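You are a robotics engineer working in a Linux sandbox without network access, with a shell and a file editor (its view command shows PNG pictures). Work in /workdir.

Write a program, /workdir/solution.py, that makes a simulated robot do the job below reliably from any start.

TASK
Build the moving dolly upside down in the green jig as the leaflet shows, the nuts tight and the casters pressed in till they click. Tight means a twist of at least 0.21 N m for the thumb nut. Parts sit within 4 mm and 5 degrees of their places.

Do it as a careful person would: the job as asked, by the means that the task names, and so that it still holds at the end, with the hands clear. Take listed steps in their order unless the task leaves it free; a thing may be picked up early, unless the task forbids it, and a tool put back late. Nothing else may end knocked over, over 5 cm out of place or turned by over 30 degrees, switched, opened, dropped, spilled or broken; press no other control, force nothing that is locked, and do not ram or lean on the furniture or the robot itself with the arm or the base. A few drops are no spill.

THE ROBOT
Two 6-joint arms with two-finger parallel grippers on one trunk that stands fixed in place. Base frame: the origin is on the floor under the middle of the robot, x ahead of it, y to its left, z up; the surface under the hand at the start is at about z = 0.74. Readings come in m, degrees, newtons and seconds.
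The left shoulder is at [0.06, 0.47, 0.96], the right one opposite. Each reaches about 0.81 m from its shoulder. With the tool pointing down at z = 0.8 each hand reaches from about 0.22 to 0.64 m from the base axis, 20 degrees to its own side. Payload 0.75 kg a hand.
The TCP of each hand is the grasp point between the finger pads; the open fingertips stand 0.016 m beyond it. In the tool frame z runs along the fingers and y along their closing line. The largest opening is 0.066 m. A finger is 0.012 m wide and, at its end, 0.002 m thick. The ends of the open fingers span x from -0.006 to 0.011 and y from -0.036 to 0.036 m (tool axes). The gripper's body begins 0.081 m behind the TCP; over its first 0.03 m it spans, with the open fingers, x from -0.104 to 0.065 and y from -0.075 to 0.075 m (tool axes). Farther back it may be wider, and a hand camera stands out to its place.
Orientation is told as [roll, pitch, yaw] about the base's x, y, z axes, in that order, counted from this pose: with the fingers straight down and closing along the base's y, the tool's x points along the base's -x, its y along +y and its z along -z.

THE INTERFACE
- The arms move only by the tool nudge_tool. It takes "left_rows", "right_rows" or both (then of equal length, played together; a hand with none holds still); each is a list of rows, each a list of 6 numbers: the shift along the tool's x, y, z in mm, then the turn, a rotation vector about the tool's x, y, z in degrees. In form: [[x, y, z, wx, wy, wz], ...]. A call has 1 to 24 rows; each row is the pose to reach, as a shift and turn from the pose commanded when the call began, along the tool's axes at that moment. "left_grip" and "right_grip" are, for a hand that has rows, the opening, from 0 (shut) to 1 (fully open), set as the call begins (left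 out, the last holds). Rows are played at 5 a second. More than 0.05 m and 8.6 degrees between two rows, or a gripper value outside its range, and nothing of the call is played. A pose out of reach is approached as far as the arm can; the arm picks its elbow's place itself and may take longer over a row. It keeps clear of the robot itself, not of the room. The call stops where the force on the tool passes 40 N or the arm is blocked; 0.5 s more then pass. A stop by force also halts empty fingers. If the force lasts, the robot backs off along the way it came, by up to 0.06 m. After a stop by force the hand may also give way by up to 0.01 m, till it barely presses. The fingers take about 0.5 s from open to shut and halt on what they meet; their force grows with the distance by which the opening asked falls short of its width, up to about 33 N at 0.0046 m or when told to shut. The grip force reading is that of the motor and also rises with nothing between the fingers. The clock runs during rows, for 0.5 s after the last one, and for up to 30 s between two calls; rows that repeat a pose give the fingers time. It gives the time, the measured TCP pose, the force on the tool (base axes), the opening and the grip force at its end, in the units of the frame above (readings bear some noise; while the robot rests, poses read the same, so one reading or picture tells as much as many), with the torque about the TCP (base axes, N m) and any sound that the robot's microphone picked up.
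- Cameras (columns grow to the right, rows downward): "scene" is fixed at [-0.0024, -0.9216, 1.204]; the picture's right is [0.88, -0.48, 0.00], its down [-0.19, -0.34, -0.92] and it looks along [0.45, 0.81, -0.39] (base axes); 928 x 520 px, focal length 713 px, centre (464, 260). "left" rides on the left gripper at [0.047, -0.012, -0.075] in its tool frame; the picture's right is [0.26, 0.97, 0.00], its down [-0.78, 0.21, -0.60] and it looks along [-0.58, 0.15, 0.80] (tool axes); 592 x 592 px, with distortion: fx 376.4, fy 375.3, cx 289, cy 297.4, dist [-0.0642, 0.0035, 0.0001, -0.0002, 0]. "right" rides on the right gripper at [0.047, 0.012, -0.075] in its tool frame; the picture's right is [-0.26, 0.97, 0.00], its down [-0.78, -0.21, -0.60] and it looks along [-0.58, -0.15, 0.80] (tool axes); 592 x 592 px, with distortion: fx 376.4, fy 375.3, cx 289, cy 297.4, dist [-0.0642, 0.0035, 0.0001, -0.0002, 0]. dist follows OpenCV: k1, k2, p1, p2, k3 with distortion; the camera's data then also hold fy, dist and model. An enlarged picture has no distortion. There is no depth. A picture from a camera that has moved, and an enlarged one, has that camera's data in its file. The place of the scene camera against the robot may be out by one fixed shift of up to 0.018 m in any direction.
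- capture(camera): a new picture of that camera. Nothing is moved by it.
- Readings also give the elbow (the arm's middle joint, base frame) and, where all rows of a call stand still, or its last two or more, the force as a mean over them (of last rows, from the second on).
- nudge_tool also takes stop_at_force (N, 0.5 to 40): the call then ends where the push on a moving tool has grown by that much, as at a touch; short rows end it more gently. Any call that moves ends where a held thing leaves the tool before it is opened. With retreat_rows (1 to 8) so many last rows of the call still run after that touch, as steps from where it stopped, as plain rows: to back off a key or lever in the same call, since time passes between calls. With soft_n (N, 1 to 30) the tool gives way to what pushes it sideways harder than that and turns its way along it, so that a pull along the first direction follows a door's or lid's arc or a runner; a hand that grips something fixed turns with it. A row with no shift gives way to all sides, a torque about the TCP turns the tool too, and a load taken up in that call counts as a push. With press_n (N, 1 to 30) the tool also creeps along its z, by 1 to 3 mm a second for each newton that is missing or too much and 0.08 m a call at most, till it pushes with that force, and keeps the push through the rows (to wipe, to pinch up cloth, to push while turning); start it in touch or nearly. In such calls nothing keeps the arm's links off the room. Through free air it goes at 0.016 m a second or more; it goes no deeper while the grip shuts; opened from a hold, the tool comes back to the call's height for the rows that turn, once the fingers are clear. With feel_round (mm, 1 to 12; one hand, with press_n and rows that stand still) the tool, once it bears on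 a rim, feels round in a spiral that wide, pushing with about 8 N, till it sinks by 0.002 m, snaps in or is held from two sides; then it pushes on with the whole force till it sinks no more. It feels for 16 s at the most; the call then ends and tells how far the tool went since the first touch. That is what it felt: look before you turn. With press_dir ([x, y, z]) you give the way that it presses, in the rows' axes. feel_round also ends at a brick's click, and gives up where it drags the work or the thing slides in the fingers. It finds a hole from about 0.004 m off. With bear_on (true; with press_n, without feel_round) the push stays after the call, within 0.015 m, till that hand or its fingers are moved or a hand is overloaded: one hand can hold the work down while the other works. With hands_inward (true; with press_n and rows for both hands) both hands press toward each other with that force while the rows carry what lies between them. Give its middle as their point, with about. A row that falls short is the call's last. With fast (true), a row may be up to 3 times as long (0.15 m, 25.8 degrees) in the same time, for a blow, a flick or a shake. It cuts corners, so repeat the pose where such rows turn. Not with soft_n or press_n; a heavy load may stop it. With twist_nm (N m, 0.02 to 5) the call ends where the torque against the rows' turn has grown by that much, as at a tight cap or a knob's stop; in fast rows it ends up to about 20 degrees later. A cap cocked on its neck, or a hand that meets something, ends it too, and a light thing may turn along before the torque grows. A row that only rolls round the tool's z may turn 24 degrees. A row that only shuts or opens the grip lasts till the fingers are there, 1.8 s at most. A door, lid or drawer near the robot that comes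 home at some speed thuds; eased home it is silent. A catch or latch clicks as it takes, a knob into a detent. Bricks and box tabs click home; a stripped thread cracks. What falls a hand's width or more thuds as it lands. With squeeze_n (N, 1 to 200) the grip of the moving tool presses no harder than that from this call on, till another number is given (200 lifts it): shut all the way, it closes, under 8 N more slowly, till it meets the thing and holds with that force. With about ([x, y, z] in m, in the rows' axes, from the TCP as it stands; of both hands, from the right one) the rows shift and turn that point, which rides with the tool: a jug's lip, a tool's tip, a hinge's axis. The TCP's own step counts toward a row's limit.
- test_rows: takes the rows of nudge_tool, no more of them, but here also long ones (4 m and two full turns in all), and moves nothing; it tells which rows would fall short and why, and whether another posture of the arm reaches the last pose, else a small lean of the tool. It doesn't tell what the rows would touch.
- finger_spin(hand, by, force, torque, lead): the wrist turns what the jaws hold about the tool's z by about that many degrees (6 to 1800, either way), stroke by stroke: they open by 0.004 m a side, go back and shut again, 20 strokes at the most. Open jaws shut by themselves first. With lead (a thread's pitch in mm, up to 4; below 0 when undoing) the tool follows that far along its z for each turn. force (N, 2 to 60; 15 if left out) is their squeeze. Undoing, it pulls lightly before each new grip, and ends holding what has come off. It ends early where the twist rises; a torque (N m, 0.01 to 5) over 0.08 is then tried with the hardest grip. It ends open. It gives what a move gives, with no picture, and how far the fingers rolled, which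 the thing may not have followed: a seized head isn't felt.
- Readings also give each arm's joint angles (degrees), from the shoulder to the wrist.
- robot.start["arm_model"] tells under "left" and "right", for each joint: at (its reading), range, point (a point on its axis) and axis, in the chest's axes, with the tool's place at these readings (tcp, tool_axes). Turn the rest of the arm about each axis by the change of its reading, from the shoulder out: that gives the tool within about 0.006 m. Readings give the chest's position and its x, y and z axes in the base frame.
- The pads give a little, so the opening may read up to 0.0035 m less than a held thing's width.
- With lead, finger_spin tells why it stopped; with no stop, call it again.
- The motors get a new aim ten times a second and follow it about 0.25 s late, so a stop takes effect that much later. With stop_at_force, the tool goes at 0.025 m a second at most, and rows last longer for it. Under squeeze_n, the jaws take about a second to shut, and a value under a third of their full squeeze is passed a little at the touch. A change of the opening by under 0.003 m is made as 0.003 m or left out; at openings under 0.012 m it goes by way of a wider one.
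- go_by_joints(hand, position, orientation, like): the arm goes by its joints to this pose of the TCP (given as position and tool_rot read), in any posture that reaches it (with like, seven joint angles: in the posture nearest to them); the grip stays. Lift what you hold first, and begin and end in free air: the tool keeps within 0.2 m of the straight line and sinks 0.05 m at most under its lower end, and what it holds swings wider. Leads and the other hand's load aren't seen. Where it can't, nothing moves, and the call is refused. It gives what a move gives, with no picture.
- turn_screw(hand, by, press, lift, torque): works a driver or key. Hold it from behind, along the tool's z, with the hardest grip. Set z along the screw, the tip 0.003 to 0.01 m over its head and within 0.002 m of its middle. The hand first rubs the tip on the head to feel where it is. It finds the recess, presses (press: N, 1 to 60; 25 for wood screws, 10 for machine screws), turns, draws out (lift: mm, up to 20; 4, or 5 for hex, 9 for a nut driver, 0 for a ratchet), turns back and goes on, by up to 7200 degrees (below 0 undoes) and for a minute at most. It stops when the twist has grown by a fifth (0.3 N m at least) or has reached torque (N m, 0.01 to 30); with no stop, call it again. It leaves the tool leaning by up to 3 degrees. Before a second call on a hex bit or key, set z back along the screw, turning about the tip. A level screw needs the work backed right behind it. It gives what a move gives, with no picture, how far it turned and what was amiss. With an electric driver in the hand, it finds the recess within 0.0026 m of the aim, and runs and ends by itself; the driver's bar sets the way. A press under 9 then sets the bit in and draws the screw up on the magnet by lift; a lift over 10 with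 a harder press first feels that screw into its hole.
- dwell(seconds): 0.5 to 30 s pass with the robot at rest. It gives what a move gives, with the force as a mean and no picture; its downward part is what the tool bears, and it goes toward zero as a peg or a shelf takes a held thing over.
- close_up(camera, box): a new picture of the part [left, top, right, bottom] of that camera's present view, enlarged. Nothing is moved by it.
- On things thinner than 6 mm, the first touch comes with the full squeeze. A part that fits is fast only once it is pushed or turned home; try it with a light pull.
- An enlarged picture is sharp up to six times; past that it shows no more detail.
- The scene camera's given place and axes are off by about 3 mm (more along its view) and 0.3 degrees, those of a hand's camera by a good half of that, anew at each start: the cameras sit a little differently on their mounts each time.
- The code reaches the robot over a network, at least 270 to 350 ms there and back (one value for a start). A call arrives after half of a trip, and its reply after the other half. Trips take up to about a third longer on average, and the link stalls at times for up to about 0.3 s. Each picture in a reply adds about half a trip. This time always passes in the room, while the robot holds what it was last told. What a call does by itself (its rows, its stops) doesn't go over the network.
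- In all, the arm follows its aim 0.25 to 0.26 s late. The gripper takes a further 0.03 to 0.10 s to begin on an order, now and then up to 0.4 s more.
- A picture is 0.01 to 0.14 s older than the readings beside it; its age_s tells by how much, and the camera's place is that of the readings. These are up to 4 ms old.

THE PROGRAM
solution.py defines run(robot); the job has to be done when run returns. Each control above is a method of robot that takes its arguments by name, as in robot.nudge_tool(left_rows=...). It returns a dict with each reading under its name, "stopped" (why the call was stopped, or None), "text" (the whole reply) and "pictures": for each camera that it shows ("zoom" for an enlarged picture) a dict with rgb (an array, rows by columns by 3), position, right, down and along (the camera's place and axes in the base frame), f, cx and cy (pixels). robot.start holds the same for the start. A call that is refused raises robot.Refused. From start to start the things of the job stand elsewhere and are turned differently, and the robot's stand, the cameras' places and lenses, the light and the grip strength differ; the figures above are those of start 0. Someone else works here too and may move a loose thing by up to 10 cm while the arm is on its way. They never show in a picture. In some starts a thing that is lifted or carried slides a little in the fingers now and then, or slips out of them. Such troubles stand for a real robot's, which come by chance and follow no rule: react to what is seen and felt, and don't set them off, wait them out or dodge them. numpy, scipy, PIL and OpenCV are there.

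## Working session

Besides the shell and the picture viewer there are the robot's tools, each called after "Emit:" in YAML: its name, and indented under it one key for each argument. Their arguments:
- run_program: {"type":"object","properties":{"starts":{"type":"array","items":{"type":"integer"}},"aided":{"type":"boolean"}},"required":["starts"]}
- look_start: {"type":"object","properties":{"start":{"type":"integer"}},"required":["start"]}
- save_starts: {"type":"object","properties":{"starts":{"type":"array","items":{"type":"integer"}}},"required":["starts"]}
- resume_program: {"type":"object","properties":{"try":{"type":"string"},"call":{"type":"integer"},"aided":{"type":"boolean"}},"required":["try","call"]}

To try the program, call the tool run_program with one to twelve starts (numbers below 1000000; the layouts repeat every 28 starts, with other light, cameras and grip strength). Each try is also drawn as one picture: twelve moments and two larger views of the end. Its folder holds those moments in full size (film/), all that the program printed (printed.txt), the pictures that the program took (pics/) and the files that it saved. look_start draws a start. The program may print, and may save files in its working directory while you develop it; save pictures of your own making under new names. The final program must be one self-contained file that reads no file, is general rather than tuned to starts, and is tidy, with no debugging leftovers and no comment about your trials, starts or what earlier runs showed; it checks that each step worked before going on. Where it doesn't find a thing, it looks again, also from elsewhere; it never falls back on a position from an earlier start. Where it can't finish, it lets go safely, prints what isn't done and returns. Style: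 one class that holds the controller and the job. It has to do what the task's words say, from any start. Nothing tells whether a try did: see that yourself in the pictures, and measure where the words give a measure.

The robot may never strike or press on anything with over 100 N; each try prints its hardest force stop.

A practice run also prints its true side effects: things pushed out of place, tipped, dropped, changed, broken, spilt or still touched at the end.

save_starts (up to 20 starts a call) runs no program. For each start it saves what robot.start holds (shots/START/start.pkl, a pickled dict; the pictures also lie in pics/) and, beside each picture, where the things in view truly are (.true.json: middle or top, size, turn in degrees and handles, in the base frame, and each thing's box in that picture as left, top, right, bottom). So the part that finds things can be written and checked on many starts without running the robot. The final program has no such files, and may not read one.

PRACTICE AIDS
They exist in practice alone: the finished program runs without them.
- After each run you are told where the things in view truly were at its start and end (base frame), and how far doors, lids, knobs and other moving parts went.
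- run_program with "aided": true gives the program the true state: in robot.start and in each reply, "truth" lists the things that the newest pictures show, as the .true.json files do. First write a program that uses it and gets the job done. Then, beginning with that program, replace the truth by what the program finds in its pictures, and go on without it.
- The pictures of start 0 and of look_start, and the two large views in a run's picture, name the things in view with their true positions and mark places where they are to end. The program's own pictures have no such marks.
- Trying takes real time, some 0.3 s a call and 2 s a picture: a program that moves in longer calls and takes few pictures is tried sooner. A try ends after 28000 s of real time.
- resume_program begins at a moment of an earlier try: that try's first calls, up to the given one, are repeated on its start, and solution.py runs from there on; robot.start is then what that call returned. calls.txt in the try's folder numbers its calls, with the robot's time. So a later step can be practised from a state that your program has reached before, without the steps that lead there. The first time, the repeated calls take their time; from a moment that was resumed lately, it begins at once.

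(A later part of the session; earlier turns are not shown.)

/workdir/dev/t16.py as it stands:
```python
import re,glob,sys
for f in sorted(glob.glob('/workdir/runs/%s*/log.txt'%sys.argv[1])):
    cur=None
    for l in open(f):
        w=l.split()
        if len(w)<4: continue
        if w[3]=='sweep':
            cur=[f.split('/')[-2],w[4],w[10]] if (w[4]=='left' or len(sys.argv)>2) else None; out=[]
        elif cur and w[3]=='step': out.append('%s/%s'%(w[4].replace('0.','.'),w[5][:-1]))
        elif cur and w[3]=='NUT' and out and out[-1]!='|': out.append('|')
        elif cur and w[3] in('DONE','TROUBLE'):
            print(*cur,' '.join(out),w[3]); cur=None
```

Emit:
run_program:
  starts: [48,49,50,54,55,58,62,68,69,72,73,80]

```text
start 48: the program ran to its end; ended at 1918 s after 845 calls; force stops 0; side effects: none; picture: runs/041_start48/film.png
truly, at the start (base frame, m): middle slat middle [0.613, -0.081, 0.759], turned -2.0 degrees; carpeted rail middle [0.402, -0.322, 0.767], turned -93.0 degrees; long board middle [0.431, 0.131, 0.749], turned 3.0 degrees; carpeted rail middle [0.498, 0.315, 0.767], turned -101.0 degrees; long board middle [0.469, 0.216, 0.749], turned 2.0 degrees; washer middle [0.36, -0.492, 0.757], turned -90.0 degrees; washer middle [0.42, -0.492, 0.757], turned -90.0 degrees; washer middle [0.48, -0.492, 0.757], turned -90.0 degrees; washer middle [0.54, -0.492, 0.757], turned -90.0 degrees; thumb nut middle [0.617, -0.259, 0.747], turned -141.0 degrees; caster middle [0.302, -0.494, 0.755], turned 166.0 degrees; thumb nut middle [0.688, -0.372, 0.747], turned 45.0 degrees; caster middle [0.29, -0.234, 0.757], turned 130.0 degrees; thumb nut middle [0.55, -0.282, 0.747], turned -123.0 degrees; caster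 middle [0.49, -0.449, 0.756], turned 36.0 degrees; thumb nut middle [0.667, -0.448, 0.747], turned 71.0 degrees
truly, at the end (base frame, m): middle slat middle [0.445, -0.078, 0.771], turned 90.0 degrees; carpeted rail middle [0.446, -0.177, 0.779], turned -90.0 degrees; long board middle [0.523, -0.077, 0.783], turned 91.0 degrees; carpeted rail middle [0.445, 0.023, 0.779], turned 90.0 degrees; long board middle [0.368, -0.077, 0.783], turned 91.0 degrees; washer middle [0.367, 0.023, 0.793], turned 105.0 degrees; washer middle [0.368, -0.176, 0.793], turned -74.0 degrees; washer middle [0.525, -0.177, 0.793], turned -21.0 degrees; washer middle [0.523, 0.023, 0.793], turned -158.0 degrees; thumb nut middle [0.523, 0.022, 0.801], turned 164.0 degrees; caster middle [0.369, -0.223, 0.808], turned -90.0 degrees; thumb nut middle [0.524, -0.177, 0.801], turned 64.0 degrees; caster middle [0.522, 0.061, 0.808], turned -90.0 degrees; thumb nut middle [0.367, 0.023, 0.801], turned 141.0 degrees; caster middle [0.524, -0.223, 0.808], turned -90.0 degrees; thumb nut middle [0.368, -0.177, 0.801], turned 67.0 degrees
truly, parts that move: second dolly wheel turns from 0 (shut) to 360 (open) degrees: -2.3 at the start, -2.4 to 1.4 on the way, 1.2 at the end; fourth dolly wheel turns from 0 (shut) to 360 (open) degrees: -0 at the start, -0 to -0 on the way, -0 at the end; first dolly wheel turns from 0 (shut) to 360 (open) degrees: -0 at the start, -0 to -0 on the way, -0 at the end; third dolly wheel turns from 0 (shut) to 360 (open) degrees: -1.8 at the start, -1.8 to -1.8 on the way, -1.8 at the end

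start 49: the program ran to its end; ended at 1950 s after 854 calls; force stops 0; side effects: none; picture: runs/041_start49/film.png
truly, at the start (base frame, m): middle slat middle [0.619, -0.107, 0.759], turned -2.0 degrees; carpeted rail middle [0.375, -0.319, 0.767], turned -95.0 degrees; long board middle [0.445, 0.145, 0.749], turned -3.0 degrees; carpeted rail middle [0.483, 0.318, 0.767], turned -91.0 degrees; long board middle [0.534, 0.23, 0.749], turned 1.0 degrees; washer middle [0.36, -0.493, 0.757], turned -90.0 degrees; washer middle [0.42, -0.493, 0.757], turned -90.0 degrees; washer middle [0.48, -0.493, 0.757], turned -90.0 degrees; washer middle [0.54, -0.493, 0.757], turned -90.0 degrees; thumb nut middle [0.289, -0.236, 0.747], turned 42.0 degrees; caster middle [0.679, -0.478, 0.755], turned 21.0 degrees; thumb nut middle [0.516, -0.303, 0.747], turned 109.0 degrees; caster middle [0.603, -0.476, 0.755], turned -17.0 degrees; thumb nut middle [0.622, -0.398, 0.747], turned 87.0 degrees; caster middle [0.699, -0.378, 0.755], turned -31.0 degrees; thumb nut middle [0.478, -0.45, 0.747], turned 10.0 degrees
truly, at the end (base frame, m): middle slat middle [0.445, -0.077, 0.771], turned 90.0 degrees; carpeted rail middle [0.445, -0.177, 0.779], turned -90.0 degrees; long board middle [0.523, -0.077, 0.783], turned -89.0 degrees; carpeted rail middle [0.445, 0.022, 0.779], turned 89.0 degrees; long board middle [0.367, -0.077, 0.783], turned -90.0 degrees; washer middle [0.366, 0.023, 0.793], turned -165.0 degrees; washer middle [0.367, -0.177, 0.793], turned -57.0 degrees; washer middle [0.522, 0.022, 0.793], turned -90.0 degrees; thumb nut middle [0.367, 0.023, 0.801], turned -73.0 degrees; caster middle [0.367, -0.222, 0.808], turned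 -90.0 degrees; thumb nut middle [0.523, 0.022, 0.801], turned 135.0 degrees; caster middle [0.524, -0.223, 0.808], turned -90.0 degrees; thumb nut middle [0.523, -0.178, 0.801], turned 98.0 degrees; caster middle [0.367, 0.062, 0.808], turned -90.0 degrees; thumb nut middle [0.367, -0.177, 0.801], turned -11.0 degrees; caster middle [0.521, 0.061, 0.808], turned -90.0 degrees

start 50: the program ran to its end; ended at 2192 s after 939 calls; force stops 0; side effects: none; picture: runs/041_start50/film.png
truly, at the start (base frame, m): middle slat middle [0.632, -0.062, 0.759], turned 4.0 degrees; carpeted rail middle [0.379, -0.294, 0.767], turned -98.0 degrees; long board middle [0.453, 0.145, 0.749], turned 177.0 degrees; carpeted rail middle [0.434, 0.303, 0.767], turned -87.0 degrees; long board middle [0.46, 0.226, 0.749], turned 0.0 degrees; washer middle [0.36, -0.492, 0.757], turned -90.0 degrees; washer middle [0.42, -0.492, 0.757], turned -90.0 degrees; washer middle [0.48, -0.492, 0.757], turned -90.0 degrees; washer middle [0.54, -0.492, 0.757], turned -90.0 degrees; thumb nut middle [0.557, -0.327, 0.747], turned 120.0 degrees; caster middle [0.615, -0.412, 0.755], turned 107.0 degrees; thumb nut middle [0.519, -0.454, 0.747], turned -180.0 degrees; caster middle [0.3, -0.071, 0.755], turned 164.0 degrees; thumb nut middle [0.362, -0.445, 0.747], turned -63.0 degrees; caster middle [0.595, -0.222, 0.757], turned -43.0 degrees; thumb nut middle [0.709, -0.452, 0.747], turned 85.0 degrees
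truly, at the end (base frame, m): middle slat middle [0.445, -0.078, 0.771], turned 90.0 degrees; carpeted rail middle [0.444, -0.177, 0.779], turned -90.0 degrees; long board middle [0.522, -0.078, 0.783], turned 90.0 degrees; carpeted rail middle [0.445, 0.022, 0.779], turned 89.0 degrees; long board middle [0.367, -0.078, 0.783], turned 90.0 degrees; washer middle [0.367, 0.023, 0.793], turned 120.0 degrees; washer middle [0.366, -0.177, 0.793], turned 1.0 degrees; washer middle [0.523, 0.022, 0.793], turned -92.0 degrees; thumb nut middle [0.523, 0.022, 0.801], turned 62.0 degrees; caster middle [0.522, -0.223, 0.808], turned -90.0 degrees; thumb nut middle [0.522, -0.177, 0.801], turned 177.0 degrees; caster middle [0.523, 0.061, 0.808], turned -90.0 degrees; thumb nut middle [0.367, 0.023, 0.801], turned 33.0 degrees; caster middle [0.368, 0.061, 0.808], turned -90.0 degrees; thumb nut middle [0.366, -0.177, 0.801], turned 69.0 degrees; caster middle [0.365, -0.223, 0.808], turned -90.0 degrees

start 54: the program ran to its end; ended at 2034 s after 854 calls; force stops 0; side effects: none; picture: runs/041_start54/film.png
truly, at the start (base frame, m): middle slat middle [0.617, -0.054, 0.759], turned 5.0 degrees; carpeted rail middle [0.378, -0.298, 0.767], turned -96.0 degrees; long board middle [0.426, 0.157, 0.749], turned 1.0 degrees; carpeted rail middle [0.62, 0.304, 0.767], turned -94.0 degrees; long board middle [0.46, 0.225, 0.749], turned 0.0 degrees; washer middle [0.36, -0.493, 0.757], turned -90.0 degrees; washer middle [0.435, -0.498, 0.753], turned -92.0 degrees; washer middle [0.496, -0.498, 0.753], turned -93.0 degrees; washer middle [0.54, -0.493, 0.757], turned -90.0 degrees; thumb nut middle [0.67, -0.334, 0.747], turned -24.0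 degrees; caster middle [0.301, -0.122, 0.755], turned 173.0 degrees; thumb nut middle [0.603, -0.438, 0.747], turned 14.0 degrees; caster middle [0.288, -0.489, 0.755], turned 2.0 degrees; thumb nut middle [0.609, -0.236, 0.747], turned 148.0 degrees; caster middle [0.41, -0.455, 0.76], turned -142.0 degrees; thumb nut middle [0.583, -0.299, 0.747], turned 128.0 degrees
truly, at the end (base frame, m): middle slat middle [0.445, -0.077, 0.771], turned -90.0 degrees; carpeted rail middle [0.445, -0.177, 0.779], turned -91.0 degrees; long board middle [0.523, -0.078, 0.783], turned -89.0 degrees; carpeted rail middle [0.445, 0.022, 0.779], turned -91.0 degrees; long board middle [0.368, -0.076, 0.783], turned 90.0 degrees; washer middle [0.367, 0.023, 0.793], turned -150.0 degrees; washer middle [0.367, -0.176, 0.793], turned -80.0 degrees; washer middle [0.523, -0.178, 0.793], turned -16.0 degrees; washer middle [0.522, 0.022, 0.793], turned -136.0 degrees; thumb nut middle [0.523, -0.178, 0.801], turned -43.0 degrees; caster middle [0.521, 0.061, 0.808], turned -89.0 degrees; thumb nut middle [0.367, -0.177, 0.801], turned -9.0 degrees; caster middle [0.368, -0.222, 0.808], turned -90.0 degrees; thumb nut middle [0.523, 0.022, 0.801], turned 96.0 degrees; caster middle [0.524, -0.223, 0.808], turned -90.0 degrees; thumb nut middle [0.367, 0.023, 0.801], turned -146.0 degrees
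truly, parts that move: first dolly wheel turns from 0 (shut) to 360 (open) degrees: -2.4 at the start, -83.1 to -2.4 on the way, -83.1 at the end; fourth dolly wheel turns from 0 (shut) to 360 (open) degrees: 0.6 at the start, 0.2 to 0.6 on the way, 0.2 at the end; third dolly wheel turns from 0 (shut) to 360 (open) degrees: 6.6 at the start, 5.9 to 7.1 on the way, 5.9 at the end; second dolly wheel turns from 0 (shut) to 360 (open) degrees: -0 at the start, -0 to -0 on the way, -0 at the end

start 55: the program ran to its end; ended at 1945 s after 870 calls; force stops 0; side effects: none; picture: runs/041_start55/film.png
truly, at the start (base frame, m): middle slat middle [0.62, -0.044, 0.759], turned 4.0 degrees; carpeted rail middle [0.393, -0.327, 0.767], turned -88.0 degrees; long board middle [0.463, 0.132, 0.749], turned 0.0 degrees; carpeted rail middle [0.514, 0.391, 0.767], turned -91.0 degrees; long board middle [0.431, 0.273, 0.749], turned -14.0 degrees; washer middle [0.36, -0.493, 0.757], turned -90.0 degrees; washer middle [0.437, -0.493, 0.753], turned -94.0 degrees; washer middle [0.48, -0.493, 0.757], turned -90.0 degrees; washer middle [0.54, -0.493, 0.757], turned -90.0 degrees; thumb nut middle [0.555, -0.457, 0.747], turned 101.0 degrees; caster middle [0.301, -0.103, 0.755], turned -44.0 degrees; thumb nut middle [0.729, -0.385, 0.747], turned -67.0 degrees; caster middle [0.261, -0.468, 0.755], turned -92.0 degrees; thumb nut middle [0.633, -0.415, 0.747], turned 13.0 degrees; caster middle [0.262, -0.251, 0.755], turned -85.0 degrees; thumb nut middle [0.607, -0.265, 0.747], turned -88.0 degrees
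truly, at the end (base frame, m): middle slat middle [0.445, -0.077, 0.771], turned 90.0 degrees; carpeted rail middle [0.446, -0.177, 0.779], turned -90.0 degrees; long board middle [0.523, -0.077, 0.783], turned -89.0 degrees; carpeted rail middle [0.444, 0.023, 0.779], turned 89.0 degrees; long board middle [0.367, -0.077, 0.783], turned 91.0 degrees; washer middle [0.366, 0.023, 0.793], turned -119.0 degrees; washer middle [0.368, -0.177, 0.793], turned -62.0 degrees; washer middle [0.524, -0.178, 0.793], turned -90.0 degrees; washer middle [0.522, 0.022, 0.793], turned 93.0 degrees; thumb nut middle [0.524, -0.177, 0.801], turned 103.0 degrees; caster middle [0.52, 0.061, 0.808], turned -89.0 degrees; thumb nut middle [0.368, -0.177, 0.801], turned -5.0 degrees; caster middle [0.369, -0.223, 0.808], turned -90.0 degrees; thumb nut middle [0.366, 0.023, 0.801], turned 69.0 degrees; caster middle [0.365, 0.061, 0.808], turned -90.0 degrees; thumb nut middle [0.522, 0.022, 0.801], turned -162.0 degrees

start 58: the program ran to its end; ended at 1914 s after 838 calls; force stops 0; side effects: none; picture: runs/041_start58/film.png
truly, at the start (base frame, m): middle slat middle [0.628, -0.096, 0.759], turned -177.0 degrees; carpeted rail middle [0.387, -0.32, 0.767], turned -83.0 degrees; long board middle [0.419, 0.115, 0.749], turned 179.0 degrees; carpeted rail middle [0.43, 0.383, 0.767], turned -108.0 degrees; long board middle [0.581, 0.245, 0.749], turned -11.0 degrees; washer middle [0.36, -0.493, 0.757], turned -90.0 degrees; washer middle [0.42, -0.491, 0.757], turned -88.0 degrees; washer middle [0.48, -0.493, 0.757], turned -90.0 degrees; washer middle [0.54, -0.493, 0.757], turned -90.0 degrees; thumb nut middle [0.625, -0.325, 0.747],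 turned 60.0 degrees; caster middle [0.292, -0.237, 0.755], turned 155.0 degrees; thumb nut middle [0.636, -0.251, 0.747], turned -74.0 degrees; caster middle [0.278, -0.423, 0.755], turned 162.0 degrees; thumb nut middle [0.529, -0.336, 0.747], turned 64.0 degrees; caster middle [0.594, -0.447, 0.755], turned 49.0 degrees; thumb nut middle [0.713, -0.507, 0.747], turned -4.0 degrees
truly, at the end (base frame, m): middle slat middle [0.445, -0.077, 0.771], turned -90.0 degrees; carpeted rail middle [0.446, -0.177, 0.779], turned -90.0 degrees; long board middle [0.523, -0.077, 0.783], turned 91.0 degrees; carpeted rail middle [0.445, 0.022, 0.779], turned 89.0 degrees; long board middle [0.368, -0.077, 0.783], turned -89.0 degrees; washer middle [0.367, 0.023, 0.793], turned 132.0 degrees; washer middle [0.524, -0.177, 0.793], turned -119.0 degrees; washer middle [0.522, 0.022, 0.793], turned -153.0 degrees; thumb nut middle [0.524, -0.177, 0.801], turned 70.0 degrees; caster middle [0.522, 0.061, 0.808], turned -90.0 degrees; thumb nut middle [0.523, 0.022, 0.801], turned -122.0 degrees; caster middle [0.366, 0.062, 0.808], turned -90.0 degrees; thumb nut middle [0.367, 0.023, 0.801], turned 139.0 degrees; caster middle [0.525, -0.223, 0.808], turned -90.0 degrees; thumb nut middle [0.368, -0.177, 0.801], turned -5.0 degrees; caster middle [0.369, -0.222, 0.808], turned -90.0 degrees

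start 62: the program ran to its end; ended at 2183 s after 910 calls; force stops 0; side effects: none; picture: runs/041_start62/film.png
truly, at the start (base frame, m): middle slat middle [0.622, -0.071, 0.759], turned 5.0 degrees; carpeted rail middle [0.401, -0.314, 0.767], turned -90.0 degrees; long board middle [0.438, 0.137, 0.749], turned -5.0 degrees; carpeted rail middle [0.456, 0.333, 0.767], turned -75.0 degrees; long board middle [0.475, 0.228, 0.749], turned -3.0 degrees; washer middle [0.36, -0.492, 0.757], turned -90.0 degrees; washer middle [0.42, -0.492, 0.757], turned -90.0 degrees; washer middle [0.48, -0.492, 0.757], turned -90.0 degrees; washer middle [0.524, -0.497, 0.753], turned -85.0 degrees; thumb nut middle [0.732, -0.37, 0.747], turned 28.0 degrees; caster middle [0.363, -0.225, 0.771], turned 78.0 degrees; thumb nut middle [0.605, -0.226, 0.747], turned 179.0 degrees; caster middle [0.637, -0.488, 0.755], turned 75.0 degrees; thumb nut middle [0.419, -0.444, 0.747], turned 129.0 degrees; caster middle [0.516, -0.439, 0.755], turned -98.0 degrees; thumb nut middle [0.62, -0.306, 0.747], turned -50.0 degrees
truly, at the end (base frame, m): middle slat middle [0.446, -0.077, 0.771], turned 90.0 degrees; carpeted rail middle [0.446, -0.177, 0.779], turned 90.0 degrees; long board middle [0.523, -0.077, 0.783], turned -89.0 degrees; carpeted rail middle [0.444, 0.023, 0.779], turned 89.0 degrees; long board middle [0.368, -0.077, 0.783], turned -90.0 degrees; washer middle [0.368, -0.176, 0.793], turned 12.0 degrees; washer middle [0.523, 0.023, 0.793], turned -150.0 degrees; thumb nut middle [0.524, -0.177, 0.801], turned 71.0 degrees; caster middle [0.367, 0.061, 0.808], turned -90.0 degrees; thumb nut middle [0.522, 0.022, 0.801], turned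 98.0 degrees; caster middle [0.368, -0.223, 0.808], turned -90.0 degrees; thumb nut middle [0.368, -0.177, 0.801], turned 139.0 degrees; caster middle [0.525, -0.223, 0.808], turned -90.0 degrees; thumb nut middle [0.366, 0.023, 0.801], turned 2.0 degrees; caster middle [0.521, 0.061, 0.808], turned -90.0 degrees; candle middle [0.335, 0.477, 0.777], turned -90.0 degrees

start 68: the program ran to its end; ended at 1969 s after 846 calls; force stops 0; side effects: none; picture: runs/041_start68/film.png
truly, at the start (base frame, m): middle slat middle [0.627, -0.082, 0.759], turned 0.0 degrees; carpeted rail middle [0.405, -0.306, 0.767], turned -90.0 degrees; long board middle [0.453, 0.141, 0.749], turned 2.0 degrees; carpeted rail middle [0.447, 0.378, 0.767], turned -94.0 degrees; long board middle [0.455, 0.265, 0.749], turned 2.0 degrees; washer middle [0.36, -0.493, 0.757], turned -90.0 degrees; washer middle [0.42, -0.493, 0.757], turned -90.0 degrees; washer middle [0.48, -0.493, 0.757], turned -90.0 degrees; washer middle [0.541, -0.492, 0.757], turned -93.0 degrees; thumb nut middle [0.64, -0.367, 0.747], turned 55.0 degrees; caster middle [0.289, -0.132, 0.755], turned -16.0 degrees; thumb nut middle [0.65, -0.31, 0.747], turned -115.0 degrees; caster middle [0.274, -0.388, 0.755], turned 133.0 degrees; thumb nut middle [0.656, -0.515, 0.747], turned 115.0 degrees; caster middle [0.555, -0.342, 0.755], turned 42.0 degrees; thumb nut middle [0.621, -0.454, 0.747], turned -65.0 degrees
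truly, at the end (base frame, m): middle slat middle [0.445, -0.077, 0.771], turned 90.0 degrees; carpeted rail middle [0.445, -0.177, 0.779], turned -90.0 degrees; long board middle [0.522, -0.078, 0.783], turned -90.0 degrees; carpeted rail middle [0.444, 0.022, 0.779], turned 90.0 degrees; long board middle [0.367, -0.078, 0.783], turned -90.0 degrees; washer middle [0.366, 0.023, 0.793], turned 107.0 degrees; washer middle [0.367, -0.177, 0.793], turned -90.0 degrees; washer middle [0.522, -0.178, 0.793], turned -90.0 degrees; washer middle [0.522, 0.021, 0.793], turned -91.0 degrees; thumb nut middle [0.366, 0.023, 0.801], turned 65.0 degrees; caster middle [0.521, 0.06, 0.808], turned -90.0 degrees; thumb nut middle [0.522, 0.022, 0.801], turned -145.0 degrees; caster middle [0.524, -0.224, 0.808], turned -90.0 degrees; thumb nut middle [0.367, -0.177, 0.801], turned 174.0 degrees; caster middle [0.366, 0.061, 0.808], turned -90.0 degrees; thumb nut middle [0.523, -0.177, 0.801], turned -36.0 degrees

start 69: the program ran to its end; ended at 2084 s after 903 calls; force stops 0; side effects: none; picture: runs/041_start69/film.png
truly, at the start (base frame, m): middle slat middle [0.617, -0.112, 0.759], turned 1.0 degrees; carpeted rail middle [0.403, -0.299, 0.767], turned -92.0 degrees; long board middle [0.448, 0.128, 0.749], turned 0.0 degrees; carpeted rail middle [0.436, 0.31, 0.767], turned -83.0 degrees; long board middle [0.502, 0.223, 0.749], turned -2.0 degrees; washer middle [0.36, -0.493, 0.757], turned -90.0 degrees; washer middle [0.42, -0.493, 0.757], turned -90.0 degrees; washer middle [0.462, -0.493, 0.753], turned -96.0 degrees; washer middle [0.54, -0.493, 0.757], turned -88.0 degrees; thumb nut middle [0.618, -0.457, 0.747], turned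 -90.0 degrees; caster middle [0.299, -0.137, 0.755], turned -37.0 degrees; thumb nut middle [0.579, -0.282, 0.747], turned -76.0 degrees; caster middle [0.561, -0.355, 0.755], turned 75.0 degrees; thumb nut middle [0.378, -0.453, 0.747], turned 60.0 degrees; caster middle [0.256, -0.454, 0.755], turned 18.0 degrees; thumb nut middle [0.684, -0.336, 0.747], turned -66.0 degrees
truly, at the end (base frame, m): middle slat middle [0.445, -0.077, 0.771], turned 90.0 degrees; carpeted rail middle [0.445, -0.177, 0.779], turned -90.0 degrees; long board middle [0.523, -0.077, 0.783], turned -90.0 degrees; carpeted rail middle [0.445, 0.023, 0.779], turned 90.0 degrees; long board middle [0.367, -0.078, 0.783], turned -90.0 degrees; washer middle [0.367, 0.023, 0.793], turned -42.0 degrees; washer middle [0.366, -0.176, 0.793], turned -91.0 degrees; washer middle [0.523, -0.177, 0.793], turned 8.0 degrees; washer middle [0.523, 0.023, 0.793], turned -68.0 degrees; thumb nut middle [0.367, -0.177, 0.801], turned -40.0 degrees; caster middle [0.522, 0.062, 0.808], turned -89.0 degrees; thumb nut middle [0.523, 0.022, 0.801], turned -157.0 degrees; caster middle [0.367, 0.061, 0.808], turned -90.0 degrees; thumb nut middle [0.367, 0.023, 0.801], turned 33.0 degrees; caster middle [0.367, -0.223, 0.808], turned -90.0 degrees; thumb nut middle [0.523, -0.177, 0.801], turned -39.0 degrees

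start 72: the program ran to its end; ended at 1827 s after 778 calls; force stops 0; side effects: none; picture: runs/041_start72/film.png
truly, at the start (base frame, m): middle slat middle [0.62, -0.102, 0.759], turned -6.0 degrees; carpeted rail middle [0.387, -0.291, 0.767], turned -91.0 degrees; long board middle [0.482, 0.132, 0.749], turned 3.0 degrees; carpeted rail middle [0.398, 0.349, 0.767], turned -90.0 degrees; long board middle [0.584, 0.237, 0.749], turned -170.0 degrees; washer middle [0.36, -0.493, 0.757], turned -90.0 degrees; washer middle [0.42, -0.493, 0.757], turned -90.0 degrees; washer middle [0.48, -0.493, 0.757], turned -90.0 degrees; washer middle [0.54, -0.493, 0.757], turned -85.0 degrees; thumb nut middle [0.29, -0.16, 0.747], turned -29.0 degrees; caster middle [0.624, -0.396, 0.755], turned -25.0 degrees; thumb nut middle [0.644, -0.462, 0.747], turned 8.0 degrees; caster middle [0.4, -0.356, 0.759], turned 26.0 degrees; thumb nut middle [0.326, -0.456, 0.747], turned 58.0 degrees; caster middle [0.618, -0.292, 0.755], turned -51.0 degrees; thumb nut middle [0.535, -0.331, 0.747], turned -128.0 degrees
truly, at the end (base frame, m): middle slat middle [0.445, -0.077, 0.771], turned -90.0 degrees; carpeted rail middle [0.446, -0.177, 0.779], turned -90.0 degrees; long board middle [0.523, -0.077, 0.783], turned -89.0 degrees; carpeted rail middle [0.444, 0.022, 0.779], turned 90.0 degrees; long board middle [0.367, -0.077, 0.783], turned 91.0 degrees; washer middle [0.366, 0.023, 0.793], turned -179.0 degrees; washer middle [0.368, -0.177, 0.793], turned -37.0 degrees; washer middle [0.522, 0.023, 0.793], turned -87.0 degrees; thumb nut middle [0.522, 0.022, 0.801], turned -45.0 degrees; caster middle [0.525, -0.223, 0.808], turned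 -90.0 degrees; thumb nut middle [0.524, -0.177, 0.801], turned 34.0 degrees; caster middle [0.365, 0.061, 0.808], turned -89.0 degrees; thumb nut middle [0.368, -0.177, 0.801], turned 70.0 degrees; caster middle [0.521, 0.061, 0.808], turned -89.0 degrees; thumb nut middle [0.366, 0.022, 0.801], turned -45.0 degrees; caster middle [0.369, -0.223, 0.808], turned -90.0 degrees

start 73: the program ran to its end; ended at 2157 s after 908 calls; force stops 0; side effects: none; picture: runs/041_start73/film.png
truly, at the start (base frame, m): middle slat middle [0.611, -0.095, 0.759], turned 0.0 degrees; carpeted rail middle [0.383, -0.299, 0.767], turned -90.0 degrees; long board middle [0.484, 0.129, 0.749], turned -4.0 degrees; carpeted rail middle [0.55, 0.315, 0.767], turned -91.0 degrees; long board middle [0.473, 0.232, 0.749], turned 2.0 degrees; washer middle [0.376, -0.493, 0.753], turned -78.0 degrees; washer middle [0.42, -0.493, 0.757], turned -90.0 degrees; washer middle [0.48, -0.493, 0.757], turned -90.0 degrees; washer middle [0.54, -0.493, 0.757], turned -90.0 degrees; thumb nut middle [0.301, -0.235, 0.747], turned -178.0 degrees; caster middle [0.669, -0.395, 0.755], turned -35.0 degrees; thumb nut middle [0.472, -0.457, 0.747], turned 32.0 degrees; caster middle [0.27, -0.404, 0.755], turned -44.0 degrees; thumb nut middle [0.618, -0.5, 0.747], turned -82.0 degrees; caster middle [0.505, -0.311, 0.759], turned 13.0 degrees; thumb nut middle [0.618, -0.293, 0.747], turned 178.0 degrees
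truly, at the end (base frame, m): middle slat middle [0.445, -0.078, 0.771], turned -90.0 degrees; carpeted rail middle [0.445, -0.177, 0.779], turned -91.0 degrees; long board middle [0.523, -0.078, 0.783], turned -90.0 degrees; carpeted rail middle [0.445, 0.022, 0.779], turned 89.0 degrees; long board middle [0.367, -0.077, 0.783], turned -90.0 degrees; washer middle [0.367, 0.023, 0.793], turned 10.0 degrees; washer middle [0.368, -0.177, 0.793], turned -79.0 degrees; washer middle [0.523, -0.178, 0.793], turned -36.0 degrees; washer middle [0.523, 0.021, 0.793], turned -90.0 degrees; thumb nut middle [0.523, 0.022, 0.801], turned -118.0 degrees; caster middle [0.522, 0.06, 0.808], turned -90.0 degrees; thumb nut middle [0.523, -0.178, 0.801], turned 32.0 degrees; caster middle [0.524, -0.224, 0.808], turned -91.0 degrees; thumb nut middle [0.367, -0.177, 0.801], turned -40.0 degrees; caster middle [0.366, 0.061, 0.808], turned -90.0 degrees; thumb nut middle [0.367, 0.023, 0.801], turned -39.0 degrees

start 80: the program ran to its end; ended at 2007 s after 861 calls; force stops 0; side effects: none; picture: runs/041_start80/film.png
truly, at the start (base frame, m): middle slat middle [0.613, -0.075, 0.759], turned 1.0 degrees; carpeted rail middle [0.413, -0.284, 0.767], turned -90.0 degrees; long board middle [0.447, 0.136, 0.749], turned 0.0 degrees; carpeted rail middle [0.482, 0.364, 0.767], turned -46.0 degrees; long board middle [0.56, 0.218, 0.749], turned 176.0 degrees; washer middle [0.36, -0.493, 0.757], turned -90.0 degrees; washer middle [0.42, -0.493, 0.757], turned -90.0 degrees; washer middle [0.48, -0.493, 0.757], turned -90.0 degrees; washer middle [0.54, -0.493, 0.757], turned -90.0 degrees; thumb nut middle [0.596, -0.297, 0.747], turned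 -98.0 degrees; caster middle [0.318, -0.437, 0.755], turned -113.0 degrees; thumb nut middle [0.452, -0.452, 0.747], turned -171.0 degrees; caster middle [0.496, -0.376, 0.776], turned -99.0 degrees; thumb nut middle [0.585, -0.229, 0.747], turned 139.0 degrees; caster middle [0.776, -0.448, 0.755], turned 130.0 degrees; thumb nut middle [0.661, -0.417, 0.747], turned 85.0 degrees
truly, at the end (base frame, m): middle slat middle [0.445, -0.078, 0.771], turned 90.0 degrees; carpeted rail middle [0.446, -0.177, 0.779], turned -90.0 degrees; long board middle [0.523, -0.079, 0.783], turned -89.0 degrees; carpeted rail middle [0.445, 0.023, 0.779], turned -91.0 degrees; long board middle [0.368, -0.077, 0.783], turned 91.0 degrees; washer middle [0.367, 0.023, 0.793], turned -149.0 degrees; washer middle [0.368, -0.177, 0.793], turned -78.0 degrees; washer middle [0.524, -0.179, 0.793], turned -14.0 degrees; washer middle [0.522, 0.021, 0.793], turned -108.0 degrees; thumb nut middle [0.367, 0.023, 0.801], turned -35.0 degrees; caster middle [0.366, 0.061, 0.808], turned -90.0 degrees; thumb nut middle [0.368, -0.177, 0.801], turned 170.0 degrees; caster middle [0.521, 0.06, 0.808], turned -89.0 degrees; thumb nut middle [0.523, 0.022, 0.801], turned 174.0 degrees; caster middle [0.369, -0.223, 0.808], turned -90.0 degrees; thumb nut middle [0.524, -0.178, 0.801], turned 108.0 degrees
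```

```bash
cd /workdir; dev/sm 041; for d in runs/041_*; do echo $d; cat $d/printed.txt | tail -3; done
```

```text
== 041_start48
66|142 MARK survey; +rail; +slat; +rail; 171|361 MARK lay_bars; +board; +board; 259|543 MARK lay_boards; +washer; +washer; +washer; +washer; 347|711 MARK lay_washers; +nut; +nut; +nut; +nut; 640|1476 MARK screw_nuts; ~snap; +caster; ~snap; +caster; ~snap; +caster; ~snap; +caster; 844|1912 MARK press_casters; 
== 041_start49
66|139 MARK survey; +rail; 92|202 !slat is not where it was; +slat; +rail; 183|379 MARK lay_bars; +board; +board; 268|564 MARK lay_boards; +washer; +washer; +washer; +washer; 348|710 MARK lay_washers; +nut; +nut; +nut; +nut; 632|1457 MARK screw_nuts; ~snap; +caster; ~snap; +caster; ~snap; +caster; ~snap; +caster; 853|1945 MARK press_casters; 
== 041_start50
136|396 MARK survey; +rail; +slat; +rail; 240|584 MARK lay_bars; +board; +board; 326|760 MARK lay_boards; +washer; +washer; +washer; +washer; 412|918 MARK lay_washers; +nut; +nut; +nut; +nut; 701|1665 MARK screw_nuts; ~snap; +caster; ~snap; +caster; ~snap; +caster; ~snap; +caster; 938|2186 MARK press_casters; 
== 041_start54
66|145 MARK survey; +rail; +slat; +rail; 172|379 MARK lay_bars; +board; +board; 247|546 MARK lay_boards; 247|546 clear caster <-38.3 -363.1 11.5 | -53.2 20.1 -142.7>; +washer; +washer; +washer; +washer; 371|795 MARK lay_washers; +nut; +nut; +nut; +nut; 654|1576 MARK screw_nuts; ~snap; +caster; ~snap; +caster; ~snap; +caster; ~snap; +caster; 853|2028 MARK press_casters; 
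== 041_start55
67|140 MARK survey; +rail; +slat; +rail; 171|355 MARK lay_bars; 171|355 clear caster <96.2 -163.0 16.4 | 93.8 -0.2 -0.5>; +board; +board; 289|595 MARK lay_boards; +washer; +washer; +washer; +washer; 370|742 MARK lay_washers; +nut; +nut; +nut; +nut; 650|1474 MARK screw_nuts; ~snap; +caster; ~snap; +caster; ~snap; +caster; ~snap; +caster; 869|1939 MARK press_casters; 
== 041_start58
66|139 MARK survey; +rail; +slat; +rail; 168|344 MARK lay_bars; +board; +board; 247|513 MARK lay_boards; +washer; +washer; +washer; +washer; 326|665 MARK lay_washers; +nut; +nut; +nut; +nut; 603|1394 MARK screw_nuts; ~snap; +caster; ~snap; +caster; ~snap; +caster; ~snap; +caster; 837|1908 MARK press_casters; 
== 041_start62
66|141 MARK survey; 66|141 clear caster <-81.9 -159.7 21.1 | -6.1 36.3 78.6>; 77|186 !right arm was stopped: held thing left tool; commanded pose is; +rail; +slat; +rail; 197|438 MARK lay_bars; +board; +board; 283|627 MARK lay_boards; +washer; +washer; +washer; +washer; 363|781 MARK lay_washers; +nut; +nut; 529|1249 !nut is not where it was; +nut; +nut; 647|1575 MARK screw_nuts; ~snap; +caster; ~snap; +caster; 780|1879 !right arm was stopped: held thing left tool; commanded pose ; ~snap; +caster; ~snap; +caster; 909|2177 MARK press_casters; 
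== 041_start68
67|141 MARK survey; 70|162 !rail is not where it was; +rail; +slat; +rail; 170|356 MARK lay_bars; +board; +board; 259|547 MARK lay_boards; +washer; +washer; +washer; +washer; 343|706 MARK lay_washers; +nut; +nut; +nut; +nut; 615|1463 MARK screw_nuts; ~snap; +caster; ~snap; +caster; ~snap; +caster; ~snap; +caster; 845|1964 MARK press_casters; 
== 041_start69
66|139 MARK survey; +rail; +slat; +rail; 155|321 MARK lay_bars; 183|390 !right arm was stopped: held thing left tool; commanded pose i; +board; +board; 258|547 MARK lay_boards; +washer; 291|615 !right arm was stopped: held thing left tool; commanded pose i; +washer; +washer; +washer; 359|746 MARK lay_washers; +nut; +nut; +nut; +nut; 638|1494 MARK screw_nuts; 649|1522 !left arm was stopped: held thing left tool; commanded pose i; ~snap; +caster; ~snap; +caster; ~snap; +caster; ~snap; +caster; 902|2078 MARK press_casters; 
== 041_start72
66|141 MARK survey; +rail; +slat; +rail; 146|322 MARK lay_bars; +board; +board; 227|502 MARK lay_boards; +washer; +washer; +washer; +washer; 309|651 MARK lay_washers; +nut; +nut; +nut; +nut; 581|1393 MARK screw_nuts; 589|1416 !fingers missed caster; ~snap; +caster; ~snap; +caster; ~snap; +caster; ~snap; +caster; 777|1821 MARK press_casters; 
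== 041_start73
66|139 MARK survey; 66|139 clear caster <61.1 -249.7 16.9 | -86.6 -21.3 12.8>; 66|139 clear caster <94.3 -223.5 15.3 | 89.0 6.4 49.0>; 66|139 clear nut <172.6 -215.5 7.4 | 0.8 -0.2 15.3>; 82|197 !caster was hemmed in; 91|220 !caster cannot be cleared away; 91|220 clear slat <166.6 -17.0 -0.8 | -0.4 0.0 90.2>; 91|220 !slat cannot be cleared away; 91|220 clear nut <169.2 -371.8 7.3 | -0.2 0.4 -32.6>; 112|275 !caster was hemmed in; 121|297 clear caster <93.1 -223.4 16.7 | 89.5 7.3 49.2>; 156|386 !caster was hemmed in; +rail; +slat; +rail; 306|697 MARK lay_bars; +board; +board; 387|876 MARK lay_boards; +washer; +washer; +washer; +washer; 465|1019 MARK lay_washers; +nut; +nut; +nut; +nut; 743|1791 MARK screw_nuts; ~snap; +caster; ~snap; +caster; ~snap; +caster; ~snap; +caster; 907|2151 MARK press_casters; 
== 041_start80
74|188 MARK survey; 76|195 !rail is not where it was; +rail; +slat; +rail; 176|384 MARK lay_bars; +board; +board; 257|568 MARK lay_boards; +washer; +washer; +washer; +washer; 341|724 MARK lay_washers; +nut; +nut; +nut; +nut; 627|1487 MARK screw_nuts; ~snap; +caster; ~snap; +caster; ~snap; +caster; ~snap; +caster; 860|2001 MARK press_casters; 
runs/041_start48
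runs/041_start49
runs/041_start50
runs/041_start54
runs/041_start55
runs/041_start58
runs/041_start62
runs/041_start68
runs/041_start69
runs/041_start72
runs/041_start73
runs/041_start80
```

```bash
cd /workdir; python3 dev/t16.py 041 | cut -c1-200
```

```text
041_start48 left -30.0 .29/27.7 .16/27.5 .10/26.8 .07/26.3 .31/26.1 .36/25.9 .29/25.9 .25/26.1 .30/26.3 .45/26.8 | DONE
041_start48 left 0.0 .40/27.9 .44/27.9 .26/27.7 .17/27.2 .19/26.3 .40/25.9 .47/26.1 .62/26.1 | DONE
041_start49 left -35.0 .19/27.6 .14/27.0 .06/26.3 .24/26.0 .32/26.0 .48/26.0 | DONE
041_start49 left 0.0 .31/27.8 .10/27.0 .19/26.3 .33/26.0 .37/25.7 .50/25.7 | DONE
041_start50 left -30.0 .23/27.5 .33/27.5 .22/27.7 .19/27.7 .11/27.5 -.03/27.1 .02/26.2 .28/25.8 .32/26.0 .42/26.0 .32/26.7 .36/27.1 | DONE
041_start50 left 0.0 .20/25.8 .49/25.8 .52/25.8 | DONE
041_start54 left -30.0 .27/25.9 .36/25.9 .41/26.0 .43/26.0 .56/26.2 | DONE
041_start54 left 0.0 .40/25.9 .57/25.9 | DONE
041_start55 left -35.0 .32/27.4 .35/27.8 .34/27.8 .20/27.8 .23/27.8 .17/27.4 -.00/26.6 .02/25.9 .31/25.9 .32/25.9 .23/26.3 .32/26.6 .31/27.4 | DONE
041_start55 left 0.0 .14/27.0 .29/26.3 .42/25.9 .59/25.9 | DONE
041_start58 left -35.0 .31/26.9 .35/27.1 .34/27.5 .35/27.8 .27/27.8 .21/27.7 .12/27.3 .02/26.7 -.00/26.0 .24/25.9 .38/25.9 .47/26.0 | DONE
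041_start58 left 0.0 .49/26.9 .61/27.1 | DONE
041_start62 left -30.0 .27/25.8 .44/25.8 .55/25.8 | DONE
041_start62 left 0.0 .33/27.5 .52/27.5 | DONE
041_start68 left -35.0 .45/27.6 | DONE
041_start68 left 0.0 .30/27.6 .28/27.2 .18/26.4 .39/26.0 .64/26.0 | DONE
041_start69 left -30.0 .42/26.3 .38/26.3 .15/25.6 .20/24.5 | .51/26.3 | DONE
041_start69 left 0.0 .35/25.9 .59/25.9 | DONE
041_start72 left -30.0 .16/27.4 .17/26.9 .09/26.0 .34/26.0 .34/26.0 .48/26.0 | DONE
041_start72 left 0.0 .70/26.5 | DONE
041_start73 left -30.0 .30/26.9 .44/26.9 .43/27.4 .36/27.6 .26/27.8 .26/27.8 .12/27.6 -.01/26.9 -.04/26.0 .27/25.8 .35/26.0 .46/26.5 | DONE
041_start73 left 0.0 .06/27.6 .08/26.7 .19/26.0 .31/26.0 .37/25.8 .43/25.8 .56/26.0 | DONE
041_start80 left -30.0 .30/27.7 .15/27.7 .13/26.9 -.03/26.1 .37/25.7 .50/25.7 | DONE
041_start80 left 0.0 .52/26.5 | DONE
```

View /workdir/runs/041_start62/film.png

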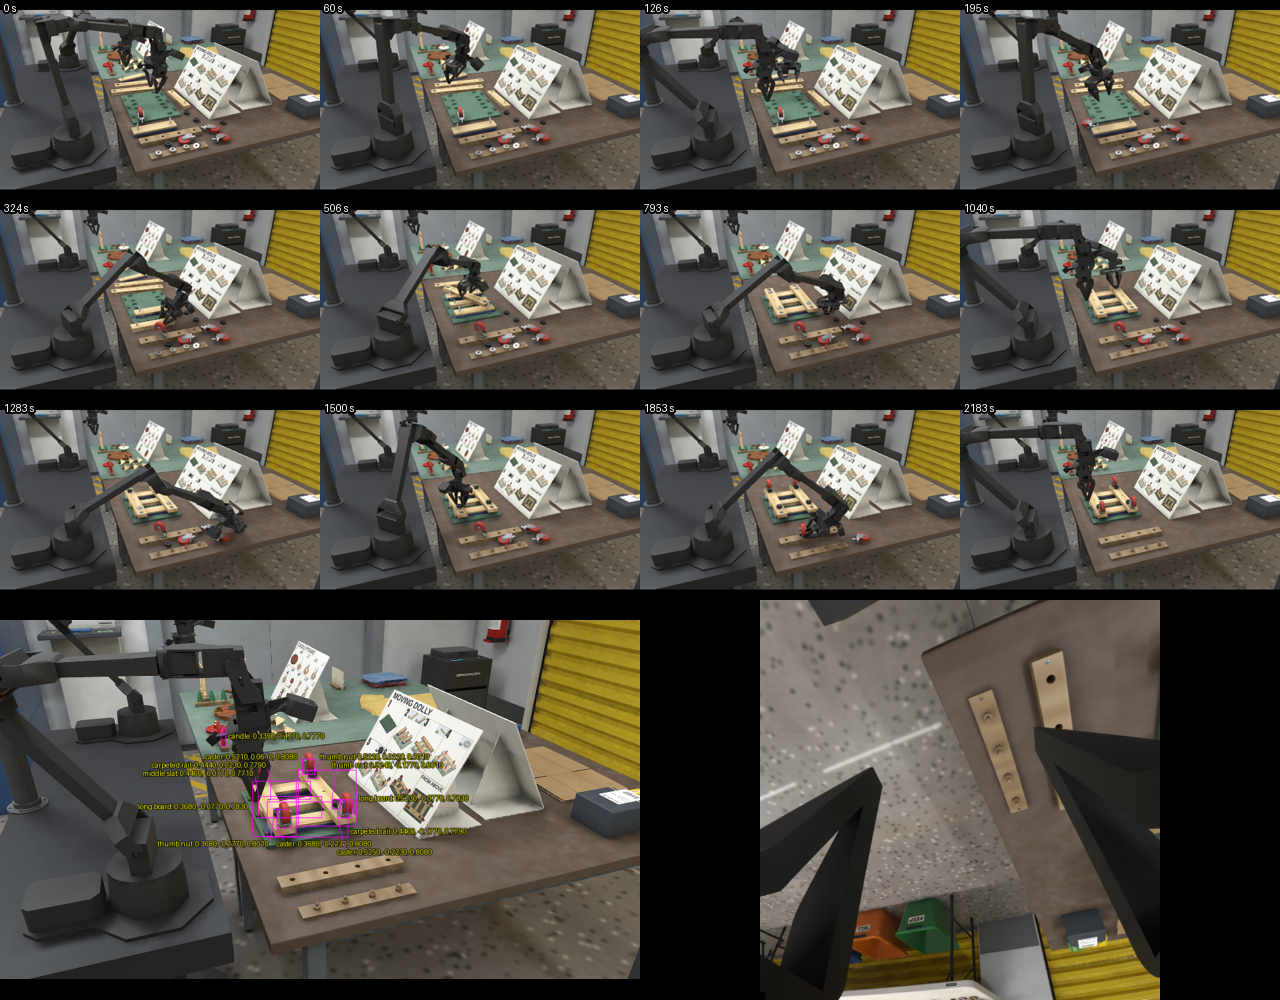

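```bash
cd /workdir; python3 dev/t16.py 041 all | grep -v left | cut -c1-200; W=170 dev/lg 041_start50 | head -40
```

```text
041_start48 right 0.0 .25/25.7 .30/25.0 | .29/27.9 .24/27.5 .31/27.0 .20/26.3 .40/25.9 .55/26.1 | DONE
041_start48 right 0.0 .33/27.9 .28/27.7 .26/27.0 .24/26.3 .32/25.9 .49/25.9 .58/26.1 | DONE
041_start49 right 0.0 .52/27.8 | DONE
041_start49 right 0.0 .34/27.3 .21/26.5 .30/26.0 .68/25.7 | DONE
041_start50 right 0.0 .62/26.7 | DONE
041_start50 right 0.0 .26/27.3 .11/26.7 .25/26.0 .37/25.8 .46/25.8 .51/26.0 | DONE
041_start54 right 0.0 .40/26.5 .10/24.8 | .54/27.2 | DONE
041_start54 right 0.0 .01/27.2 .19/26.2 .46/25.9 .53/26.0 | DONE
041_start55 right 0.0 .42/27.8 .30/27.4 .35/26.3 .31/25.5 .48/25.5 .55/25.5 | DONE
041_start55 right 0.0 .16/26.3 .25/25.9 .66/25.9 | DONE
041_start58 right 0.0 .10/26.3 .44/25.9 .53/25.9 | DONE
041_start58 right 0.0 .23/26.1 .46/25.9 .61/26.0 | DONE
041_start62 right 0.0 .07/26.9 .11/26.0 .40/25.8 .54/25.8 | DONE
041_start62 right 0.0 .33/25.8 .59/25.8 | DONE
041_start68 right 0.0 .33/27.4 .21/26.8 .25/26.0 .31/25.6 .51/25.2 | DONE
041_start68 right 0.0 .13/26.4 .39/26.0 .55/25.8 | DONE
041_start69 right 0.0 .50/27.7 | DONE
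041_start69 right 0.0 .53/26.6 | DONE
041_start72 right 0.0 .52/26.0 | DONE
041_start72 right 0.0 .20/27.4 .25/26.7 .25/26.0 .40/25.8 .56/25.8 | DONE
041_start73 right 0.0 .60/25.8 | DONE
041_start73 right 0.0 .52/26.7 | DONE
041_start80 right 0.0 .14/26.1 .28/25.7 .34/25.7 .45/25.7 .51/25.7 | DONE
041_start80 right 0.0 .33/26.1 .39/25.7 .62/25.7 | DONE
5 9s jig 0.67 488 [3.3 -74.3 6.9 | -0.15 -0.55 3.95] [2.0 -71.8 6.3 | -0.74 -1.32 2.20]
7 13s jig 0.69 501 [1.3 0.0 -0.5 | -0.15 0.02 -0.07] [1.0 -2.5 -0.4 | 0.16 -0.37 -0.14]
9 19s jig 0.67 498 [0.0 0.0 0.0 | 0.00 0.00 0.00] [0.1 -1.4 -0.4 | 0.03 -0.47 -0.00]
11 23s jig 0.66 369 [0.0 0.0 0.0 | 0.00 0.00 0.00] [-0.8 -0.5 0.1 | 0.07 0.00 -0.08]
14 33s jig 0.68 498 [0.0 0.0 0.0 | 0.00 0.00 0.00] [0.8 -0.5 -0.3 | -0.35 -0.09 -0.10]
16 37s jig 0.60 568 [0.0 0.0 0.0 | 0.00 0.00 0.00] [0.1 -0.6 0.7 | -0.02 -0.02 -0.05]
18 41s jig 0.68 646 [0.0 0.0 0.0 | 0.00 0.00 0.00] [-0.7 -0.3 0.7 | -0.04 0.13 0.15]
20 47s jig 0.67 623 [0.0 0.0 0.0 | 0.00 0.00 0.00] [-0.1 0.2 -0.2 | 0.21 -0.26 0.10]
20 47s fingers 0.73 <-0.4 -1.5 -1.5 | 0.0 0.1 -0.0>
41 84s jig 0.71 487 [1.0 3.1 -3.5 | 1.56 0.26 -2.74] [1.1 4.1 -4.1 | 1.58 0.80 -2.89]
43 88s jig 0.70 504 [0.0 0.0 0.0 | 0.00 0.00 0.00] [1.4 1.5 0.4 | 0.22 -0.16 -0.03]
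45 93s jig 0.67 496 [0.0 0.0 0.0 | 0.00 0.00 0.00] [2.2 -2.8 -0.4 | -0.02 -0.59 -0.32]
47 97s jig 0.66 397 [0.0 0.0 0.0 | 0.00 0.00 0.00] [-0.2 -1.1 -0.1 | -0.25 0.21 -0.10]
50 107s jig 0.68 583 [0.0 0.0 0.0 | 0.00 0.00 0.00] [0.7 0.8 -0.4 | 0.04 -0.01 -0.10]
52 111s jig 0.72 623 [0.0 0.0 0.0 | 0.00 0.00 0.00] [-1.9 1.0 -1.3 | 0.16 -0.04 -0.03]
54 115s jig 0.66 673 [0.0 0.0 0.0 | 0.00 0.00 0.00] [-1.2 -0.2 1.9 | 0.05 0.14 -0.12]
57 123s jig 0.69 596 [0.0 0.0 0.0 | 0.00 0.00 0.00] [0.5 -1.1 0.9 | 0.01 -0.29 -0.05]
57 123s fingers 0.70 <0.2 -1.1 1.0 | 0.0 0.0 -0.0>
67 138s leaflet <241.4 3.4 0.2 | 0.1 0.3 -0.9> 0.74
67 138s board <9.2 222.1 -0.7 | -0.1 -0.1 -2.6> 0.76
67 138s board <16.2 303.3 -0.3 | 0.5 -0.1 -0.1> 0.69
67 138s rack <4.5 -320.5 -0.2 | -0.5 -0.1 0.0> 0.74
67 138s rail <-66.1 -216.9 -0.7 | 0.0 0.0 172.2> 0.69
67 138s rail <-9.9 381.1 -0.5 | 0.2 -0.0 2.5> 0.67
67 138s slat <187.0 14.7 0.3 | -0.1 0.0 94.2> 0.67
67 138s holder <4.4 -415.6 -0.1 | -0.2 -0.0 0.0> 0.54
67 138s caster <155.7 -342.8 15.9 | 92.9 0.5 107.3> 0.71
67 138s caster <-144.8 -9.2 17.4 | 93.4 0.1 164.4> 0.70
67 138s caster <157.8 -131.1 15.8 | 84.1 8.8 -43.4> 0.68
67 138s nut <263.3 -374.8 7.5 | 0.3 0.1 -3.6> 0.75
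67 138s nut <73.6 -376.5 7.5 | 0.4 0.5 -16.8> 0.72
67 138s nut <111.0 -250.0 7.4 | 0.4 0.2 -4.4> 0.70
67 138s nut <-83.7 -367.3 6.8 | 0.3 0.0 -5.8> 0.70
67 138s washer <93.9 -415.6 16.9 | 0.8 0.3 0.0> 0.78
67 138s washer <34.4 -415.3 16.9 | 0.5 -1.6 -0.1> 0.76
67 138s washer <-25.6 -415.2 16.7 | 1.0 -0.5 -0.1> 0.75
67 138s washer <-85.7 -415.3 16.4 | 0.9 0.0 -0.2> 0.75
67 138s seek caster 0.26 <260.9 205.6 12.6 | 15.2 -40.7 8.9>
67 138s caster <260.9 205.6 12.6 | 15.2 -40.7 8.9> 0.26
74 184s near board 0.76 <7.8 223.5 -1.5 | -0.2 -0.2 -2.5>
```

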